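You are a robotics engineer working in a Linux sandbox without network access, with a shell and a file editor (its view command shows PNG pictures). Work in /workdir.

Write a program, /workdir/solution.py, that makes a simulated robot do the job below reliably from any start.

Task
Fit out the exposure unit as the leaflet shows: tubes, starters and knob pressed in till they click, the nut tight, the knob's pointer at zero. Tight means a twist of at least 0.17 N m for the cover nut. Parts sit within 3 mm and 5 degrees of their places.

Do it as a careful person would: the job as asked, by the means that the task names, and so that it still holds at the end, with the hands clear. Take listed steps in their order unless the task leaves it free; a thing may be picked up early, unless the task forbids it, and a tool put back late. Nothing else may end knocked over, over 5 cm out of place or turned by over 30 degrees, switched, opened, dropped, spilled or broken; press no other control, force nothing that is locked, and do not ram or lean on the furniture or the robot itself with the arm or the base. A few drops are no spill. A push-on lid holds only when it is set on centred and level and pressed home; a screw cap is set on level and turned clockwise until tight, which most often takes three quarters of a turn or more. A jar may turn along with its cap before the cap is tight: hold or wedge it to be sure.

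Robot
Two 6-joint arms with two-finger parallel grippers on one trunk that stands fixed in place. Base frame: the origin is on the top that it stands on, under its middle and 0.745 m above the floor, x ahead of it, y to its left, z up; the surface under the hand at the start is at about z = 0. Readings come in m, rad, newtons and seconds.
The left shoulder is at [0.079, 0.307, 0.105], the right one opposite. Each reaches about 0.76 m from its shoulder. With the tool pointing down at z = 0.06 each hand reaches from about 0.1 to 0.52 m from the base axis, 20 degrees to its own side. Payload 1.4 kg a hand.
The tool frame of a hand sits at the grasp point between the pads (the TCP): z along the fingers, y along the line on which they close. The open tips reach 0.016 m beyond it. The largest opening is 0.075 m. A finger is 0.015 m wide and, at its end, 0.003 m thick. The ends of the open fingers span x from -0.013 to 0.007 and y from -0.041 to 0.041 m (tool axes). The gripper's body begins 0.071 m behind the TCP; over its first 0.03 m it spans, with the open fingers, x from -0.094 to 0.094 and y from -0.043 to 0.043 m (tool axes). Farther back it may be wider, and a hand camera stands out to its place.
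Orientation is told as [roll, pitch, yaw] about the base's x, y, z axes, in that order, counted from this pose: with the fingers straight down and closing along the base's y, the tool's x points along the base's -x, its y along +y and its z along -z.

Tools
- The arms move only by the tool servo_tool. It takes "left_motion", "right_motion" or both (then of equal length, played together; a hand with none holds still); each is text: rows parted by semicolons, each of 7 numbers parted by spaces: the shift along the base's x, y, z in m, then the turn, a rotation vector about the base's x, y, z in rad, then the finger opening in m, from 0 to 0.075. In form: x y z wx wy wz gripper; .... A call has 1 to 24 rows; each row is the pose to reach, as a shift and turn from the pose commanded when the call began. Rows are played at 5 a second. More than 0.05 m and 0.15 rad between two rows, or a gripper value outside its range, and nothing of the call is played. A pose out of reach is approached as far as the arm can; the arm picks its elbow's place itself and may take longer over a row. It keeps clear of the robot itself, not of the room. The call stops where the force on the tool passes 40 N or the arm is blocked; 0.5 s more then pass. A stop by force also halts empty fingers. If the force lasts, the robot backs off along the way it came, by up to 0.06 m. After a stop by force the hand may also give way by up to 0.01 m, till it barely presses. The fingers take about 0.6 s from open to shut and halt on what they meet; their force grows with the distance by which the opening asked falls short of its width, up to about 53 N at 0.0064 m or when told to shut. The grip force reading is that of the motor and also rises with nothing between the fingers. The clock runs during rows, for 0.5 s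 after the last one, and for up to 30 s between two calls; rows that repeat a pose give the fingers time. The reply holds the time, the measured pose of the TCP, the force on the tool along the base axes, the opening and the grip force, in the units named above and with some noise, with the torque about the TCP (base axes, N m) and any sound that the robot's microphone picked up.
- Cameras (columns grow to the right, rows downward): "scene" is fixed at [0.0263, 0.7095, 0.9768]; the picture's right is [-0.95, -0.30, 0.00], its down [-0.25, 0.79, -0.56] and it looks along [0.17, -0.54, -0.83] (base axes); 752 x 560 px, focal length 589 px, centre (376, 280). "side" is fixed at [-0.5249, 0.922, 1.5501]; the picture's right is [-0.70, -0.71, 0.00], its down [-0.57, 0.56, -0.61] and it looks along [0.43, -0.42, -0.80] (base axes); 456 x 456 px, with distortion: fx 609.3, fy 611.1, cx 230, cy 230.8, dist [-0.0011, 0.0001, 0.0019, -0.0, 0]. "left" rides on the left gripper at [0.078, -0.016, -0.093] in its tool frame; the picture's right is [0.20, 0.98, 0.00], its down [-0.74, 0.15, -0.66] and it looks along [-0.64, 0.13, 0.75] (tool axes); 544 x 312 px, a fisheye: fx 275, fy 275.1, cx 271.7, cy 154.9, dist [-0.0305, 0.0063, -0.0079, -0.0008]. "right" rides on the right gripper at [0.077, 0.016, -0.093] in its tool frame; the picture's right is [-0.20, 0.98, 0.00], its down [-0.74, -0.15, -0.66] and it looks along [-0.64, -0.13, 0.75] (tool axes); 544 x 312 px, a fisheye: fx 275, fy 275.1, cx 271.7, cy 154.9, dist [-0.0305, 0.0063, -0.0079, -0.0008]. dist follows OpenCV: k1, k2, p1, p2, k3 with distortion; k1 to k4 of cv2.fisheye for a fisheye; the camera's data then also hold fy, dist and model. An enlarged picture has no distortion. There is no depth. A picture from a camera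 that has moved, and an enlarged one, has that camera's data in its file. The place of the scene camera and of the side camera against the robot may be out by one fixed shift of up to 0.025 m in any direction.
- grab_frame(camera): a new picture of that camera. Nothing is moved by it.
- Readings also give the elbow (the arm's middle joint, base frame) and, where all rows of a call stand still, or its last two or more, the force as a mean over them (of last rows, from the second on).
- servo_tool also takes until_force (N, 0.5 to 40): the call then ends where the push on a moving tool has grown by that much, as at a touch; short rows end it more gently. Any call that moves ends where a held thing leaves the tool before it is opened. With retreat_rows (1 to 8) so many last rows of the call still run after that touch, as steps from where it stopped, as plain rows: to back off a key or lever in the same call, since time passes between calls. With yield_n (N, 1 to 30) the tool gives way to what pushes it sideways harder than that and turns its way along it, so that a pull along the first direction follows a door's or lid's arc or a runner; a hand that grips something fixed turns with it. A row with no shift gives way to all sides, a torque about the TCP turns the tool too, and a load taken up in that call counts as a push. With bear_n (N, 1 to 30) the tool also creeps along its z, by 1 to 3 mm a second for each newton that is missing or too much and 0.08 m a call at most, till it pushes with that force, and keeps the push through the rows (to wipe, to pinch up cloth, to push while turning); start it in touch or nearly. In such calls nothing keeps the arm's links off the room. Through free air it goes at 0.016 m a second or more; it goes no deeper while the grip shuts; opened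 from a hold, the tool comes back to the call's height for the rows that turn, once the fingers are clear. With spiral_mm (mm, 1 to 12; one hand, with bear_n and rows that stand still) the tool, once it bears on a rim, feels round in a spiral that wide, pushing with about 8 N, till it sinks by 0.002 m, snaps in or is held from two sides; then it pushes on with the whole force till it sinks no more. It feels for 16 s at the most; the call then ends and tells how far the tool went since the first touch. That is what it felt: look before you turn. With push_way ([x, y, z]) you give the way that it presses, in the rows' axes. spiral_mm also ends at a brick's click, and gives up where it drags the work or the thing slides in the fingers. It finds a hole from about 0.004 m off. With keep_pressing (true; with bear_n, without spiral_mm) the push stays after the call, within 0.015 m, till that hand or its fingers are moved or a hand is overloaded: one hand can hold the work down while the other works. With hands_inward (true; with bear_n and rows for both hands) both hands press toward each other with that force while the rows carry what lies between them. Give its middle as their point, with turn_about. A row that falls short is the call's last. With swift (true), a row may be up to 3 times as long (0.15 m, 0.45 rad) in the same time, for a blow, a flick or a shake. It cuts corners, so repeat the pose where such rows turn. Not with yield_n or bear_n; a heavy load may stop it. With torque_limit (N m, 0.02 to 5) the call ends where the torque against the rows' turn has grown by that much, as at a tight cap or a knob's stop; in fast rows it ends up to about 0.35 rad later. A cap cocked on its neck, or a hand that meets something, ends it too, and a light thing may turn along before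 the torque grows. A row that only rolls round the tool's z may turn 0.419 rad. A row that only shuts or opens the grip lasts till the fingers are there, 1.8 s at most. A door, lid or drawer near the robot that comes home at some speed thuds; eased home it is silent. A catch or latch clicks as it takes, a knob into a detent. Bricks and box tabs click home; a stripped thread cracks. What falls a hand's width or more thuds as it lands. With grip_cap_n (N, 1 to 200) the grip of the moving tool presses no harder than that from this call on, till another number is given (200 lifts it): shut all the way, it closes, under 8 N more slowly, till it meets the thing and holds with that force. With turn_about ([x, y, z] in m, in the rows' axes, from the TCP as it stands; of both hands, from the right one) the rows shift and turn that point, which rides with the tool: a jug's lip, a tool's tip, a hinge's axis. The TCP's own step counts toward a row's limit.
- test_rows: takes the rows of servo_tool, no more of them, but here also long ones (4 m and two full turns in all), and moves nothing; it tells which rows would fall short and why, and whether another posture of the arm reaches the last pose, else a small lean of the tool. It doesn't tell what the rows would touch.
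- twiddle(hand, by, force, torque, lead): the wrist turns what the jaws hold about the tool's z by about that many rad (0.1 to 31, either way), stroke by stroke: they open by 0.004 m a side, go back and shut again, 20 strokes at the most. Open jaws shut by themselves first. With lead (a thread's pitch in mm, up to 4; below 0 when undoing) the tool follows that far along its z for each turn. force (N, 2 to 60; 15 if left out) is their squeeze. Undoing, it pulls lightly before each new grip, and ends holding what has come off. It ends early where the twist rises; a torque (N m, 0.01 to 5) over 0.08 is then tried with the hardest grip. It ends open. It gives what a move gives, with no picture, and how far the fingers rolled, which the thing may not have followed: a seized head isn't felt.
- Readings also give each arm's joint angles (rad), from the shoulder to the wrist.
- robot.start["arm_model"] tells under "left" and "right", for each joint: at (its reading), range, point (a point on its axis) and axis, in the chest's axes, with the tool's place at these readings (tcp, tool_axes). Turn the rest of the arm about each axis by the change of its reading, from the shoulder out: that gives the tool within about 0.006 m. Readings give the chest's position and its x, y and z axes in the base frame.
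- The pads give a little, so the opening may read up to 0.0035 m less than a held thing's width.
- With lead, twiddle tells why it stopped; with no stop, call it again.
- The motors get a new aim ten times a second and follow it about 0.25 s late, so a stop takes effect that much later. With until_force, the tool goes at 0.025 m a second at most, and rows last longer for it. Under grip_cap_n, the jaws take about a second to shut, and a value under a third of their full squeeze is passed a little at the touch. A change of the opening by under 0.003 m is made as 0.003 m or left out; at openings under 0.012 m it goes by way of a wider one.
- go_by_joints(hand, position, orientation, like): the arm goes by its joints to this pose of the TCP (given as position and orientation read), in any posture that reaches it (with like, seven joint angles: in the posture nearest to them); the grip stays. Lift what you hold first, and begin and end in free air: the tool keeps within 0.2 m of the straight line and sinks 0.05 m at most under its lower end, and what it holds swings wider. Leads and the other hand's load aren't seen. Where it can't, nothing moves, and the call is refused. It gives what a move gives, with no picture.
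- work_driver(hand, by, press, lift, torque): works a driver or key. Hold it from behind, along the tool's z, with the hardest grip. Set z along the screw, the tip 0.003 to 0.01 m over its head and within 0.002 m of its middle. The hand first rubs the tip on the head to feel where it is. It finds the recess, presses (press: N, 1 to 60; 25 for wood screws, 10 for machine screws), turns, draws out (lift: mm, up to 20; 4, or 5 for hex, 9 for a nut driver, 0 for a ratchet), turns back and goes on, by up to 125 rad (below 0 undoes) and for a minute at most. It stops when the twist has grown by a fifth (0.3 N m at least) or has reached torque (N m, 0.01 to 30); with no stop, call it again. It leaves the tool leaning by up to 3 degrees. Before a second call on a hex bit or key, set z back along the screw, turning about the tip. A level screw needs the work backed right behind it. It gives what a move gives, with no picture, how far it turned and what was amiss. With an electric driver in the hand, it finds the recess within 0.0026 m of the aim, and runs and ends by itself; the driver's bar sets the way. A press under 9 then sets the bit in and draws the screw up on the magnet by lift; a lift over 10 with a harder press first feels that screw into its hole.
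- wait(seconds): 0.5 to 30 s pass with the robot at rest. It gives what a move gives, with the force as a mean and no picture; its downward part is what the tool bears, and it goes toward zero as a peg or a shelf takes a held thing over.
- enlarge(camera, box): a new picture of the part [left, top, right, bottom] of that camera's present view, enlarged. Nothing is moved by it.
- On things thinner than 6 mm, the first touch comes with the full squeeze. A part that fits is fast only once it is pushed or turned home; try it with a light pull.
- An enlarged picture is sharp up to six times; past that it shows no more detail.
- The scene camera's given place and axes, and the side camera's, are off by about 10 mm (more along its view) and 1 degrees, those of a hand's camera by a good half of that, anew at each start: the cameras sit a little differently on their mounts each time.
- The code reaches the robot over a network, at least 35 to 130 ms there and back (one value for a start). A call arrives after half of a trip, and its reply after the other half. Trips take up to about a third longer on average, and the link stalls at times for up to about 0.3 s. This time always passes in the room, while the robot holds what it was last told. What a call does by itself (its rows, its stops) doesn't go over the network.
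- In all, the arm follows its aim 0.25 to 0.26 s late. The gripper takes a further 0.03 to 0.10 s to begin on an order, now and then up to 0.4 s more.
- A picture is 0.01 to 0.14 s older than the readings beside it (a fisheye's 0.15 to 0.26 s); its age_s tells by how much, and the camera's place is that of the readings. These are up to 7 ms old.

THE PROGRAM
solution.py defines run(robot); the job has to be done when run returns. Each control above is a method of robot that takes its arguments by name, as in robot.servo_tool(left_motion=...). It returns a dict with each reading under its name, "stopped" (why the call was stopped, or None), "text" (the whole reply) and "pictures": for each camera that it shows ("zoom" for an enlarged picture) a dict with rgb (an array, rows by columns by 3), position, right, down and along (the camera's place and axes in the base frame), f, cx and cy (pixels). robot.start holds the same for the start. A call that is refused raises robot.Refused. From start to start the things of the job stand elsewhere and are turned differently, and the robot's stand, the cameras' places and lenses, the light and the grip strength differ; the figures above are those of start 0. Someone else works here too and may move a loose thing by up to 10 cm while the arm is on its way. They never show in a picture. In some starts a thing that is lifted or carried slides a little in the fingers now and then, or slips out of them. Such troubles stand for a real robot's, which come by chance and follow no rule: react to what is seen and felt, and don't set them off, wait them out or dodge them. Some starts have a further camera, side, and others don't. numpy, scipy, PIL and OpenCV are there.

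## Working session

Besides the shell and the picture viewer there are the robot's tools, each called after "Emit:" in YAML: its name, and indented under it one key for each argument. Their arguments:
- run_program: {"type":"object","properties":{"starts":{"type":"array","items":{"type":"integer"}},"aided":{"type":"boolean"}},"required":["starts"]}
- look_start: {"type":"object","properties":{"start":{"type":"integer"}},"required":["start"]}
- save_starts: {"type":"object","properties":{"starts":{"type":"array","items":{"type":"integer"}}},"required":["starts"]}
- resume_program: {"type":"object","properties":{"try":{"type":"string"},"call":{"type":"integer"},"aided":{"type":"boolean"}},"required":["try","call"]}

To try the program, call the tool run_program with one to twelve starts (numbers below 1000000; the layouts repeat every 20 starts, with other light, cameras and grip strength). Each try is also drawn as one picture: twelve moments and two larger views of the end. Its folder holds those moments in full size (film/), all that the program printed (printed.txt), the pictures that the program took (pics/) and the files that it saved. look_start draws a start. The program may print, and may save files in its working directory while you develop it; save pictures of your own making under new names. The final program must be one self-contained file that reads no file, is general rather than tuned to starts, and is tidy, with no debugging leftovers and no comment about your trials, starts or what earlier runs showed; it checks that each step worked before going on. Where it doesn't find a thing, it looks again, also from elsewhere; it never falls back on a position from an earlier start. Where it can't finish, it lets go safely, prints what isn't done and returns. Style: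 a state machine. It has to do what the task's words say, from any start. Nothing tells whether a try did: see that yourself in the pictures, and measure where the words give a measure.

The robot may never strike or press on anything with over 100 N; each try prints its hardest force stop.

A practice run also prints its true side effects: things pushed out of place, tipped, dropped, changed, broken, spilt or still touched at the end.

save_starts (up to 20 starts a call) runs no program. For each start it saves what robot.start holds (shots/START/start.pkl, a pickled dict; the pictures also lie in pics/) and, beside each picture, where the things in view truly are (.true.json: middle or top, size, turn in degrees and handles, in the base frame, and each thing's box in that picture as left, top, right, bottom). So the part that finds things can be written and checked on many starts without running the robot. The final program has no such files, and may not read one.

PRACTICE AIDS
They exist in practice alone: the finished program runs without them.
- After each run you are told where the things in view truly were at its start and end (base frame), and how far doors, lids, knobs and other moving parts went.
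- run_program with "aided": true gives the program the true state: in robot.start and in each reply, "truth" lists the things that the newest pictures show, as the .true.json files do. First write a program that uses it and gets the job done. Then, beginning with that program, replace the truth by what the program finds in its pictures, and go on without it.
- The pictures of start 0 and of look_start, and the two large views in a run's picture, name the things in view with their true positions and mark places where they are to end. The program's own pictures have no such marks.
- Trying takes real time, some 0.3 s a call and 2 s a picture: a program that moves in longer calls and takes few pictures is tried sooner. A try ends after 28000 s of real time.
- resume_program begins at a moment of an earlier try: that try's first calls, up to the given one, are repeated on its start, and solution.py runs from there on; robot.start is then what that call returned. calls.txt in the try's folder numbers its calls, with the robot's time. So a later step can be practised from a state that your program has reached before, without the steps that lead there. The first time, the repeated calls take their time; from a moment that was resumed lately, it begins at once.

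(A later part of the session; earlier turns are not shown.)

Emit:
run_program:
  starts: [0,1,2,3,4,6,7,12,15,19]
  aided: true

```text
start 0: the program ran to its end; ended at 220 s after 111 calls; force stops 0; side effects: none; picture: runs/009_start0/film.png
truly, at the start (base frame, m): reflector middle [0.472, -0.3, 0.021], turned -106.0 degrees; timer cover middle [0.39, -0.117, 0.022], turned -90.0 degrees; framed pane middle [0.506, 0.464, 0.018], turned -87.0 degrees; cover nut middle [0.177, -0.223, 0.017], turned 39.0 degrees; timer knob middle [0.198, -0.288, 0.018], turned -22.0 degrees; ultraviolet tube middle [0.166, 0.425, 0.028], turned -90.0 degrees; lamp starter middle [0.289, -0.208, 0.02], turned -168.0 degrees; ultraviolet tube middle [0.202, 0.425, 0.028], turned -90.0 degrees; lamp starter middle [0.245, -0.229, 0.027], turned -90.0 degrees; ultraviolet tube middle [0.238, 0.425, 0.028], turned -90.0 degrees; lamp starter middle [0.248, -0.268, 0.02], turned -114.0 degrees; ultraviolet tube middle [0.274, 0.425, 0.028], turned -90.0 degrees; lamp starter middle [0.233, -0.361, 0.02], turned 162.0 degrees; tube rest middle [0.22, 0.425, 0.018], turned -90.0 degrees; exposure unit job board middle [0.42, 0.1, 0.005], turned -90.0 degrees; exposure unit middle [0.33, 0.1, 0.042], turned -90.0 degrees
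truly, at the end (base frame, m): reflector middle [0.472, -0.3, 0.021], turned -106.0 degrees; timer cover middle [0.39, -0.117, 0.022], turned -90.0 degrees; framed pane middle [0.506, 0.464, 0.018], turned -87.0 degrees; cover nut middle [0.177, -0.223, 0.017], turned 39.0 degrees; timer knob middle [0.198, -0.288, 0.018], turned -22.0 degrees; ultraviolet tube middle [0.166, 0.425, 0.028], turned -90.0 degrees; lamp starter middle [0.289, -0.208, 0.02], turned -168.0 degrees; ultraviolet tube middle [0.202, 0.425, 0.028], turned -90.0 degrees; lamp starter middle [0.245, -0.229, 0.027], turned -90.0 degrees; ultraviolet tube middle [0.238, 0.425, 0.028], turned -90.0 degrees; lamp starter middle [0.248, -0.268, 0.02], turned -114.0 degrees; ultraviolet tube middle [0.274, 0.425, 0.028], turned -90.0 degrees; lamp starter middle [0.233, -0.361, 0.02], turned 162.0 degrees; tube rest middle [0.22, 0.425, 0.018], turned -90.0 degrees; exposure unit middle [0.33, 0.1, 0.042], turned -90.0 degrees; exposure unit job board middle [0.42, 0.1, 0.005], turned -90.0 degrees

start 1: the program ran to its end; ended at 210 s after 110 calls; force stops 0; side effects: none; picture: runs/009_start1/film.png
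truly, at the start (base frame, m): reflector middle [0.429, -0.336, 0.021], turned -45.0 degrees; timer cover middle [0.39, -0.117, 0.022], turned -90.0 degrees; framed pane middle [0.431, 0.502, 0.018], turned 103.0 degrees; cover nut middle [0.183, -0.128, 0.017], turned 113.0 degrees; timer knob middle [0.194, -0.299, 0.018], turned 32.0 degrees; ultraviolet tube middle [0.166, 0.425, 0.028], turned -90.0 degrees; lamp starter middle [0.241, -0.098, 0.02], turned -138.0 degrees; ultraviolet tube middle [0.202, 0.425, 0.028], turned -90.0 degrees; lamp starter middle [0.228, -0.16, 0.02], turned -176.0 degrees; ultraviolet tube middle [0.238, 0.425, 0.028], turned -90.0 degrees; lamp starter middle [0.262, -0.282, 0.02], turned -164.0 degrees; ultraviolet tube middle [0.274, 0.425, 0.028], turned -90.0 degrees; lamp starter middle [0.232, -0.398, 0.011], turned -100.0 degrees; tube rest middle [0.22, 0.425, 0.018], turned -90.0 degrees; exposure unit middle [0.33, 0.1, 0.042], turned -90.0 degrees; exposure unit job board middle [0.42, 0.1, 0.005], turned -90.0 degrees
truly, at the end (base frame, m): reflector middle [0.429, -0.336, 0.021], turned -45.0 degrees; timer cover middle [0.39, -0.117, 0.022], turned -90.0 degrees; framed pane middle [0.431, 0.502, 0.018], turned 103.0 degrees; cover nut middle [0.183, -0.128, 0.017], turned 113.0 degrees; timer knob middle [0.194, -0.299, 0.018], turned 32.0 degrees; ultraviolet tube middle [0.166, 0.425, 0.028], turned -90.0 degrees; lamp starter middle [0.241, -0.098, 0.02], turned -138.0 degrees; ultraviolet tube middle [0.202, 0.425, 0.028], turned -90.0 degrees; lamp starter middle [0.228, -0.16, 0.02], turned -176.0 degrees; ultraviolet tube middle [0.238, 0.425, 0.028], turned -90.0 degrees; lamp starter middle [0.262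, -0.282, 0.02], turned -164.0 degrees; ultraviolet tube middle [0.274, 0.425, 0.028], turned -90.0 degrees; lamp starter middle [0.232, -0.398, 0.011], turned -100.0 degrees; tube rest middle [0.22, 0.425, 0.018], turned -90.0 degrees; exposure unit middle [0.33, 0.1, 0.042], turned -90.0 degrees; exposure unit job board middle [0.42, 0.1, 0.005], turned -90.0 degrees

start 2: the program ran to its end; ended at 214 s after 117 calls; force stops 0; side effects: none; picture: runs/009_start2/film.png
truly, at the start (base frame, m): reflector middle [0.468, -0.276, 0.021], turned -20.0 degrees; timer cover middle [0.44, -0.067, 0.022], turned -90.0 degrees; framed pane middle [0.541, 0.527, 0.018], turned -58.0 degrees; cover nut middle [0.195, -0.081, 0.017], turned 61.0 degrees; timer knob middle [0.194, -0.234, 0.018], turned 126.0 degrees; ultraviolet tube middle [0.216, 0.475, 0.028], turned -90.0 degrees; lamp starter middle [0.27, -0.079, 0.02], turned -108.0 degrees; ultraviolet tube middle [0.252, 0.475, 0.028], turned -90.0 degrees; lamp starter middle [0.277, -0.17, 0.02], turned -109.0 degrees; ultraviolet tube middle [0.288, 0.475, 0.028], turned -90.0 degrees; lamp starter middle [0.321, -0.233, 0.02], turned -64.0 degrees; ultraviolet tube middle [0.324, 0.475, 0.028], turned -90.0 degrees; lamp starter middle [0.321, -0.407, 0.011], turned -67.0 degrees; tube rest middle [0.27, 0.475, 0.018], turned -90.0 degrees; exposure unit middle [0.38, 0.15, 0.042], turned -90.0 degrees; exposure unit job board middle [0.47, 0.15, 0.005], turned -90.0 degrees
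truly, at the end (base frame, m): reflector middle [0.468, -0.276, 0.021], turned -20.0 degrees; timer cover middle [0.44, -0.067, 0.022], turned -90.0 degrees; framed pane middle [0.541, 0.527, 0.018], turned -58.0 degrees; cover nut middle [0.195, -0.081, 0.017], turned 61.0 degrees; timer knob middle [0.194, -0.234, 0.018], turned 126.0 degrees; ultraviolet tube middle [0.216, 0.475, 0.028], turned -90.0 degrees; lamp starter middle [0.27, -0.079, 0.02], turned -108.0 degrees; ultraviolet tube middle [0.252, 0.475, 0.028], turned -90.0 degrees; lamp starter middle [0.277, -0.17, 0.02], turned -109.0 degrees; ultraviolet tube middle [0.288, 0.475, 0.028], turned -90.0 degrees; lamp starter middle [0.321, -0.233, 0.02], turned -64.0 degrees; ultraviolet tube middle [0.324, 0.475, 0.028], turned -90.0 degrees; lamp starter middle [0.321, -0.407, 0.011], turned -67.0 degrees; tube rest middle [0.27, 0.475, 0.018], turned -90.0 degrees; exposure unit middle [0.38, 0.15, 0.042], turned -90.0 degrees; exposure unit job board middle [0.47, 0.15, 0.005], turned -90.0 degrees

start 3: the program crashed; ended at 161 s after 84 calls; force stops 0; side effects: none; picture: runs/009_start3/film.png
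truly, at the start (base frame, m): reflector middle [0.45, -0.155, 0.021], turned -54.0 degrees; timer cover middle [0.44, 0.033, 0.022], turned -90.0 degrees; framed pane middle [0.503, 0.646, 0.018], turned -69.0 degrees; cover nut middle [0.169, -0.039, 0.011], turned 85.0 degrees; timer knob middle [0.24, -0.166, 0.018], turned -173.0 degrees; ultraviolet tube middle [0.216, 0.575, 0.028], turned -90.0 degrees; lamp starter middle [0.274, 0.048, 0.02], turned 152.0 degrees; ultraviolet tube middle [0.252, 0.575, 0.028], turned -90.0 degrees; lamp starter middle [0.295, -0.079, 0.027], turned -90.0 degrees; ultraviolet tube middle [0.288, 0.575, 0.028], turned -90.0 degrees; lamp starter middle [0.295, -0.133, 0.027], turned -90.0 degrees; ultraviolet tube middle [0.324, 0.575, 0.028], turned -90.0 degrees; lamp starter middle [0.285, -0.196, 0.02], turned 49.0 degrees; exposure unit middle [0.38, 0.25, 0.042], turned -90.0 degrees; exposure unit job board middle [0.47, 0.25, 0.005], turned -90.0 degrees; exposure unit leaflet middle [0.651, 0.25, 0.142], turned -90.0 degrees
truly, at the end (base frame, m): reflector middle [0.45, -0.155, 0.021], turned -54.0 degrees; timer cover middle [0.44, 0.033, 0.022], turned -90.0 degrees; framed pane middle [0.503, 0.646, 0.018], turned -69.0 degrees; cover nut middle [0.169, -0.039, 0.011], turned 85.0 degrees; timer knob middle [0.24, -0.166, 0.018], turned -173.0 degrees; ultraviolet tube middle [0.216, 0.575, 0.028], turned -90.0 degrees; lamp starter middle [0.274, 0.048, 0.02], turned 152.0 degrees; ultraviolet tube middle [0.252, 0.575, 0.028], turned -90.0 degrees; lamp starter middle [0.295, -0.079, 0.027], turned -90.0 degrees; ultraviolet tube middle [0.288, 0.575, 0.028], turned -90.0 degrees; lamp starter middle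 [0.295, -0.133, 0.027], turned -90.0 degrees; ultraviolet tube middle [0.324, 0.575, 0.028], turned -90.0 degrees; lamp starter middle [0.285, -0.196, 0.02], turned 49.0 degrees; tube rest middle [0.27, 0.575, 0.018], turned -90.0 degrees; exposure unit middle [0.38, 0.25, 0.042], turned -90.0 degrees; exposure unit job board middle [0.47, 0.25, 0.005], turned -90.0 degrees
Traceback (most recent call last):
  File "solution.py", line 1250, in run
    T=moved(T0,rng.normal(0,0.003,3),rng.normal(0,0.02,3)); a.slide(T)
                                                            ~~~~~~~^^^
  File "solution.py", line 1183, in slide
    d = gap(T, self.tool); r = _slide(self, T, *a, **kw); log('  slide', self.name, e6(d), 'left', e6(gap(T, self.tool)), 'F', self.force); return r
                               ~~~~~~^^^^^^^^^^^^^^^^^^^
  File "solution.py", line 842, in slide
    return self.follow(self.line(T), speed)
                       ~~~~~~~~~^^^
  File "solution.py", line 838, in line
    raise Trouble(f"the {self.name} arm cannot reach there")
<run_path>.Trouble: the right arm cannot reach there

start 4: the program ran to its end; ended at 228 s after 118 calls; force stops 0; side effects: none; picture: runs/009_start4/film.png
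truly, at the start (base frame, m): reflector middle [0.538, -0.217, 0.021], turned -93.0 degrees; timer cover middle [0.195, 0.077, 0.022], turned 178.0 degrees; framed pane middle [0.462, 0.486, 0.018], turned -90.0 degrees; cover nut middle [0.213, -0.055, 0.017], turned 100.0 degrees; timer knob middle [0.186, -0.244, 0.018], turned -122.0 degrees; ultraviolet tube middle [0.216, 0.475, 0.028], turned -90.0 degrees; lamp starter middle [0.287, -0.071, 0.02], turned -155.0 degrees; ultraviolet tube middle [0.252, 0.475, 0.028], turned -90.0 degrees; lamp starter middle [0.316, -0.118, 0.02], turned -179.0 degrees; ultraviolet tube middle [0.288, 0.475, 0.028], turned -90.0 degrees; lamp starter middle [0.291, -0.198, 0.02], turned -44.0 degrees; ultraviolet tube middle [0.324, 0.475, 0.028], turned -90.0 degrees; lamp starter middle [0.344, -0.288, 0.02], turned -38.0 degrees; tube rest middle [0.27, 0.475, 0.018], turned -90.0 degrees; exposure unit middle [0.38, 0.15, 0.042], turned -90.0 degrees; exposure unit job board middle [0.47, 0.15, 0.005], turned -90.0 degrees
truly, at the end (base frame, m): reflector middle [0.538, -0.217, 0.021], turned -93.0 degrees; timer cover middle [0.195, 0.077, 0.022], turned 178.0 degrees; framed pane middle [0.462, 0.486, 0.018], turned -90.0 degrees; cover nut middle [0.213, -0.055, 0.017], turned 100.0 degrees; timer knob middle [0.186, -0.244, 0.018], turned -122.0 degrees; ultraviolet tube middle [0.216, 0.475, 0.028], turned -90.0 degrees; lamp starter middle [0.287, -0.071, 0.02], turned -155.0 degrees; ultraviolet tube middle [0.252, 0.475, 0.028], turned -90.0 degrees; lamp starter middle [0.316, -0.118, 0.02], turned -179.0 degrees; ultraviolet tube middle [0.288, 0.475, 0.028], turned -90.0 degrees; lamp starter middle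 [0.291, -0.198, 0.02], turned -44.0 degrees; ultraviolet tube middle [0.324, 0.475, 0.028], turned -90.0 degrees; lamp starter middle [0.344, -0.288, 0.02], turned -38.0 degrees; tube rest middle [0.27, 0.475, 0.018], turned -90.0 degrees; exposure unit middle [0.38, 0.15, 0.042], turned -90.0 degrees; exposure unit job board middle [0.47, 0.15, 0.005], turned -90.0 degrees

start 6: the program crashed; ended at 168 s after 85 calls; force stops 0; side effects: none; picture: runs/009_start6/film.png
truly, at the start (base frame, m): reflector middle [0.452, -0.167, 0.021], turned 54.0 degrees; timer cover middle [0.39, 0.033, 0.022], turned -90.0 degrees; framed pane middle [0.439, 0.615, 0.018], turned -4.0 degrees; cover nut middle [0.158, -0.027, 0.017], turned -172.0 degrees; timer knob middle [0.185, -0.125, 0.018], turned -160.0 degrees; ultraviolet tube middle [0.166, 0.575, 0.028], turned -90.0 degrees; lamp starter middle [0.251, 0.037, 0.02], turned 136.0 degrees; ultraviolet tube middle [0.202, 0.575, 0.028], turned -90.0 degrees; lamp starter middle [0.278, -0.057, 0.02], turned 72.0 degrees; ultraviolet tube middle [0.238, 0.575, 0.028], turned -90.0 degrees; lamp starter middle [0.253, -0.191, 0.02], turned 88.0 degrees; ultraviolet tube middle [0.274, 0.575, 0.028], turned -90.0 degrees; lamp starter middle [0.201, -0.292, 0.011], turned -87.0 degrees; exposure unit job board middle [0.42, 0.25, 0.005], turned -90.0 degrees; exposure unit middle [0.33, 0.25, 0.042], turned -90.0 degrees; exposure unit leaflet middle [0.601, 0.25, 0.142], turned -90.0 degrees
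truly, at the end (base frame, m): reflector middle [0.452, -0.167, 0.021], turned 54.0 degrees; timer cover middle [0.39, 0.033, 0.022], turned -90.0 degrees; framed pane middle [0.439, 0.615, 0.018], turned -4.0 degrees; cover nut middle [0.158, -0.027, 0.017], turned -172.0 degrees; timer knob middle [0.185, -0.125, 0.018], turned -160.0 degrees; ultraviolet tube middle [0.166, 0.575, 0.028], turned -90.0 degrees; lamp starter middle [0.251, 0.037, 0.02], turned 136.0 degrees; ultraviolet tube middle [0.202, 0.575, 0.028], turned -90.0 degrees; lamp starter middle [0.278, -0.057, 0.02], turned 72.0 degrees; ultraviolet tube middle [0.238, 0.575, 0.028], turned -90.0 degrees; lamp starter middle [0.253, -0.191, 0.02], turned 88.0 degrees; ultraviolet tube middle [0.274, 0.575, 0.028], turned -90.0 degrees; lamp starter middle [0.201, -0.292, 0.011], turned -87.0 degrees; tube rest middle [0.22, 0.575, 0.018], turned -90.0 degrees; exposure unit middle [0.33, 0.25, 0.042], turned -90.0 degrees; exposure unit job board middle [0.42, 0.25, 0.005], turned -90.0 degrees
Traceback (most recent call last):
  File "solution.py", line 1250, in run
    T=moved(T0,rng.normal(0,0.003,3),rng.normal(0,0.02,3)); a.slide(T)
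                                                            ~~~~~~~^^^
  File "solution.py", line 1183, in slide
    d = gap(T, self.tool); r = _slide(self, T, *a, **kw); log('  slide', self.name, e6(d), 'left', e6(gap(T, self.tool)), 'F', self.force); return r
                               ~~~~~~^^^^^^^^^^^^^^^^^^^
  File "solution.py", line 842, in slide
    return self.follow(self.line(T), speed)
                       ~~~~~~~~~^^^
  File "solution.py", line 838, in line
    raise Trouble(f"the {self.name} arm cannot reach there")
<run_path>.Trouble: the right arm cannot reach there

start 7: the program ran to its end; ended at 223 s after 116 calls; force stops 0; side effects: none; picture: runs/009_start7/film.png
truly, at the start (base frame, m): reflector middle [0.485, -0.359, 0.021], turned 150.0 degrees; timer cover middle [0.44, -0.167, 0.022], turned -90.0 degrees; framed pane middle [0.497, 0.429, 0.018], turned -163.0 degrees; cover nut middle [0.175, -0.063, 0.01], turned -33.0 degrees; timer knob middle [0.235, -0.325, 0.018], turned -160.0 degrees; ultraviolet tube middle [0.216, 0.375, 0.028], turned -90.0 degrees; lamp starter middle [0.263, -0.215, 0.02], turned 134.0 degrees; ultraviolet tube middle [0.252, 0.375, 0.028], turned -90.0 degrees; lamp starter middle [0.313, -0.279, 0.02], turned 67.0 degrees; ultraviolet tube middle [0.288, 0.375, 0.028], turned -90.0 degrees; lamp starter middle [0.295, -0.333, 0.027], turned -90.0 degrees; ultraviolet tube middle [0.324, 0.375, 0.028], turned -90.0 degrees; lamp starter middle [0.284, -0.379, 0.02], turned 108.0 degrees; tube rest middle [0.27, 0.375, 0.018], turned -90.0 degrees; exposure unit middle [0.38, 0.05, 0.042], turned -90.0 degrees; exposure unit job board middle [0.47, 0.05, 0.005],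 turned -90.0 degrees
truly, at the end (base frame, m): reflector middle [0.485, -0.359, 0.021], turned 150.0 degrees; timer cover middle [0.44, -0.167, 0.022], turned -90.0 degrees; framed pane middle [0.497, 0.429, 0.018], turned -163.0 degrees; cover nut middle [0.175, -0.063, 0.01], turned -33.0 degrees; timer knob middle [0.235, -0.325, 0.018], turned -160.0 degrees; ultraviolet tube middle [0.216, 0.375, 0.028], turned -90.0 degrees; lamp starter middle [0.263, -0.215, 0.02], turned 134.0 degrees; ultraviolet tube middle [0.252, 0.375, 0.028], turned -90.0 degrees; lamp starter middle [0.313, -0.279, 0.02], turned 67.0 degrees; ultraviolet tube middle [0.288, 0.375, 0.028], turned -90.0 degrees; lamp starter middle [0.295, -0.333, 0.027], turned -90.0 degrees; ultraviolet tube middle [0.324, 0.375, 0.028], turned -90.0 degrees; lamp starter middle [0.284, -0.379, 0.02], turned 108.0 degrees; tube rest middle [0.27, 0.375, 0.018], turned -90.0 degrees; exposure unit middle [0.38, 0.05, 0.042], turned -90.0 degrees; exposure unit job board middle [0.47, 0.05, 0.005], turned -90.0 degrees

start 12: the program ran to its end; ended at 229 s after 115 calls; force stops 0; side effects: none; picture: runs/009_start12/film.png
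truly, at the start (base frame, m): reflector middle [0.389, -0.3, 0.021], turned -96.0 degrees; timer cover middle [0.39, -0.117, 0.022], turned -90.0 degrees; framed pane middle [0.457, 0.51, 0.018], turned -23.0 degrees; cover nut middle [0.162, -0.219, 0.017], turned 125.0 degrees; timer knob middle [0.139, -0.323, 0.018], turned -9.0 degrees; ultraviolet tube middle [0.166, 0.425, 0.028], turned -90.0 degrees; lamp starter middle [0.211, -0.104, 0.02], turned 73.0 degrees; ultraviolet tube middle [0.202, 0.425, 0.028], turned -90.0 degrees; lamp starter middle [0.219, -0.228, 0.02], turned 55.0 degrees; ultraviolet tube middle [0.238, 0.425, 0.028], turned -90.0 degrees; lamp starter middle [0.245, -0.283, 0.027], turned -90.0 degrees; ultraviolet tube middle [0.274, 0.425, 0.028], turned -90.0 degrees; lamp starter middle [0.202, -0.34, 0.02], turned 173.0 degrees; tube rest middle [0.22, 0.425, 0.018], turned -90.0 degrees; exposure unit middle [0.33, 0.1, 0.042], turned -90.0 degrees; exposure unit job board middle [0.42, 0.1, 0.005], turned -90.0 degrees
truly, at the end (base frame, m): reflector middle [0.389, -0.3, 0.021], turned -96.0 degrees; timer cover middle [0.39, -0.117, 0.022], turned -90.0 degrees; framed pane middle [0.457, 0.51, 0.018], turned -23.0 degrees; cover nut middle [0.162, -0.219, 0.017], turned 125.0 degrees; timer knob middle [0.139, -0.323, 0.018], turned -9.0 degrees; ultraviolet tube middle [0.166, 0.425, 0.028], turned -90.0 degrees; lamp starter middle [0.211, -0.104, 0.02], turned 73.0 degrees; ultraviolet tube middle [0.202, 0.425, 0.028], turned -90.0 degrees; lamp starter middle [0.219, -0.228, 0.02], turned 55.0 degrees; ultraviolet tube middle [0.238, 0.425, 0.028], turned -90.0 degrees; lamp starter middle [0.245, -0.283,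 0.027], turned -90.0 degrees; ultraviolet tube middle [0.274, 0.425, 0.028], turned -90.0 degrees; lamp starter middle [0.202, -0.34, 0.02], turned 173.0 degrees; tube rest middle [0.22, 0.425, 0.018], turned -90.0 degrees; exposure unit middle [0.33, 0.1, 0.042], turned -90.0 degrees; exposure unit job board middle [0.42, 0.1, 0.005], turned -90.0 degrees

start 15: the program crashed; ended at 168 s after 89 calls; force stops 0; side effects: none; picture: runs/009_start15/film.png
truly, at the start (base frame, m): reflector middle [0.458, -0.184, 0.021], turned 94.0 degrees; timer cover middle [0.44, 0.033, 0.022], turned -90.0 degrees; framed pane middle [0.462, 0.586, 0.018], turned -90.0 degrees; cover nut middle [0.172, 0.034, 0.011], turned 91.0 degrees; timer knob middle [0.236, -0.094, 0.018], turned 156.0 degrees; ultraviolet tube middle [0.216, 0.575, 0.028], turned -90.0 degrees; lamp starter middle [0.251, 0.036, 0.02], turned -140.0 degrees; ultraviolet tube middle [0.252, 0.575, 0.028], turned -90.0 degrees; lamp starter middle [0.295, -0.079, 0.027], turned -90.0 degrees; ultraviolet tube middle [0.288, 0.575, 0.028], turned -90.0 degrees; lamp starter middle [0.295, -0.133, 0.027], turned -90.0 degrees; ultraviolet tube middle [0.324, 0.575, 0.028], turned -90.0 degrees; lamp starter middle [0.284, -0.183, 0.02], turned -84.0 degrees; exposure unit middle [0.38, 0.25, 0.042], turned -90.0 degrees; exposure unit job board middle [0.47, 0.25, 0.005], turned -90.0 degrees; exposure unit leaflet middle [0.651, 0.25, 0.142], turned -90.0 degrees
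truly, at the end (base frame, m): reflector middle [0.458, -0.184, 0.021], turned 94.0 degrees; timer cover middle [0.44, 0.033, 0.022], turned -90.0 degrees; framed pane middle [0.462, 0.586, 0.018], turned -90.0 degrees; cover nut middle [0.172, 0.034, 0.011], turned 91.0 degrees; timer knob middle [0.236, -0.094, 0.018], turned 156.0 degrees; ultraviolet tube middle [0.216, 0.575, 0.028], turned -90.0 degrees; lamp starter middle [0.251, 0.036, 0.02], turned -140.0 degrees; ultraviolet tube middle [0.252, 0.575, 0.028], turned -90.0 degrees; lamp starter middle [0.295, -0.079, 0.027], turned -90.0 degrees; ultraviolet tube middle [0.288, 0.575, 0.028], turned -90.0 degrees; lamp starter middle [0.295, -0.133, 0.027], turned -90.0 degrees; ultraviolet tube middle [0.324, 0.575, 0.028], turned -90.0 degrees; lamp starter middle [0.284, -0.183, 0.02], turned -84.0 degrees; tube rest middle [0.27, 0.575, 0.018], turned -90.0 degrees; exposure unit middle [0.38, 0.25, 0.042], turned -90.0 degrees; exposure unit job board middle [0.47, 0.25, 0.005], turned -90.0 degrees
Traceback (most recent call last):
  File "solution.py", line 1250, in run
    T=moved(T0,rng.normal(0,0.003,3),rng.normal(0,0.02,3)); a.slide(T)
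                                                            ~~~~~~~^^^
  File "solution.py", line 1183, in slide
    d = gap(T, self.tool); r = _slide(self, T, *a, **kw); log('  slide', self.name, e6(d), 'left', e6(gap(T, self.tool)), 'F', self.force); return r
                               ~~~~~~^^^^^^^^^^^^^^^^^^^
  File "solution.py", line 842, in slide
    return self.follow(self.line(T), speed)
                       ~~~~~~~~~^^^
  File "solution.py", line 838, in line
    raise Trouble(f"the {self.name} arm cannot reach there")
<run_path>.Trouble: the right arm cannot reach there

start 19: the program crashed; ended at 165 s after 84 calls; force stops 0; side effects: none; picture: runs/009_start19/film.png
truly, at the start (base frame, m): reflector middle [0.463, -0.196, 0.021], turned 88.0 degrees; timer cover middle [0.178, 0.03, 0.021], turned -165.0 degrees; framed pane middle [0.504, 0.651, 0.018], turned -72.0 degrees; cover nut middle [0.164, -0.103, 0.011], turned 88.0 degrees; timer knob middle [0.25, -0.148, 0.018], turned 57.0 degrees; ultraviolet tube middle [0.216, 0.575, 0.028], turned -90.0 degrees; lamp starter middle [0.29, 0.005, 0.02], turned 167.0 degrees; ultraviolet tube middle [0.252, 0.575, 0.028], turned -90.0 degrees; lamp starter middle [0.267, -0.059, 0.02], turned -122.0 degrees; ultraviolet tube middle [0.288, 0.575, 0.028], turned -90.0 degrees; lamp starter middle [0.295, -0.133, 0.027], turned -90.0 degrees; ultraviolet tube middle [0.324, 0.575, 0.028], turned -90.0 degrees; lamp starter middle [0.295, -0.187, 0.027], turned -90.0 degrees; exposure unit middle [0.38, 0.25, 0.042], turned -90.0 degrees; exposure unit job board middle [0.47, 0.25, 0.005], turned -90.0 degrees; exposure unit leaflet middle [0.651, 0.25, 0.142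], turned -90.0 degrees
truly, at the end (base frame, m): reflector middle [0.463, -0.196, 0.021], turned 88.0 degrees; timer cover middle [0.178, 0.03, 0.021], turned -165.0 degrees; framed pane middle [0.504, 0.651, 0.018], turned -72.0 degrees; cover nut middle [0.164, -0.103, 0.011], turned 88.0 degrees; timer knob middle [0.25, -0.148, 0.018], turned 57.0 degrees; ultraviolet tube middle [0.216, 0.575, 0.028], turned -90.0 degrees; lamp starter middle [0.29, 0.005, 0.02], turned 167.0 degrees; ultraviolet tube middle [0.252, 0.575, 0.028], turned -90.0 degrees; lamp starter middle [0.267, -0.059, 0.02], turned -122.0 degrees; ultraviolet tube middle [0.288, 0.575, 0.028], turned -90.0 degrees; lamp starter middle [0.295, -0.133, 0.027], turned -90.0 degrees; ultraviolet tube middle [0.324, 0.575, 0.028], turned -90.0 degrees; lamp starter middle [0.295, -0.187, 0.027], turned -90.0 degrees; tube rest middle [0.27, 0.575, 0.018], turned -90.0 degrees; exposure unit middle [0.38, 0.25, 0.042], turned -90.0 degrees; exposure unit job board middle [0.47, 0.25, 0.005], turned -90.0 degrees
Traceback (most recent call last):
  File "solution.py", line 1250, in run
    T=moved(T0,rng.normal(0,0.003,3),rng.normal(0,0.02,3)); a.slide(T)
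                                                            ~~~~~~~^^^
  File "solution.py", line 1183, in slide
    d = gap(T, self.tool); r = _slide(self, T, *a, **kw); log('  slide', self.name, e6(d), 'left', e6(gap(T, self.tool)), 'F', self.force); return r
                               ~~~~~~^^^^^^^^^^^^^^^^^^^
  File "solution.py", line 842, in slide
    return self.follow(self.line(T), speed)
                       ~~~~~~~~~^^^
  File "solution.py", line 838, in line
    raise Trouble(f"the {self.name} arm cannot reach there")
<run_path>.Trouble: the right arm cannot reach there
```

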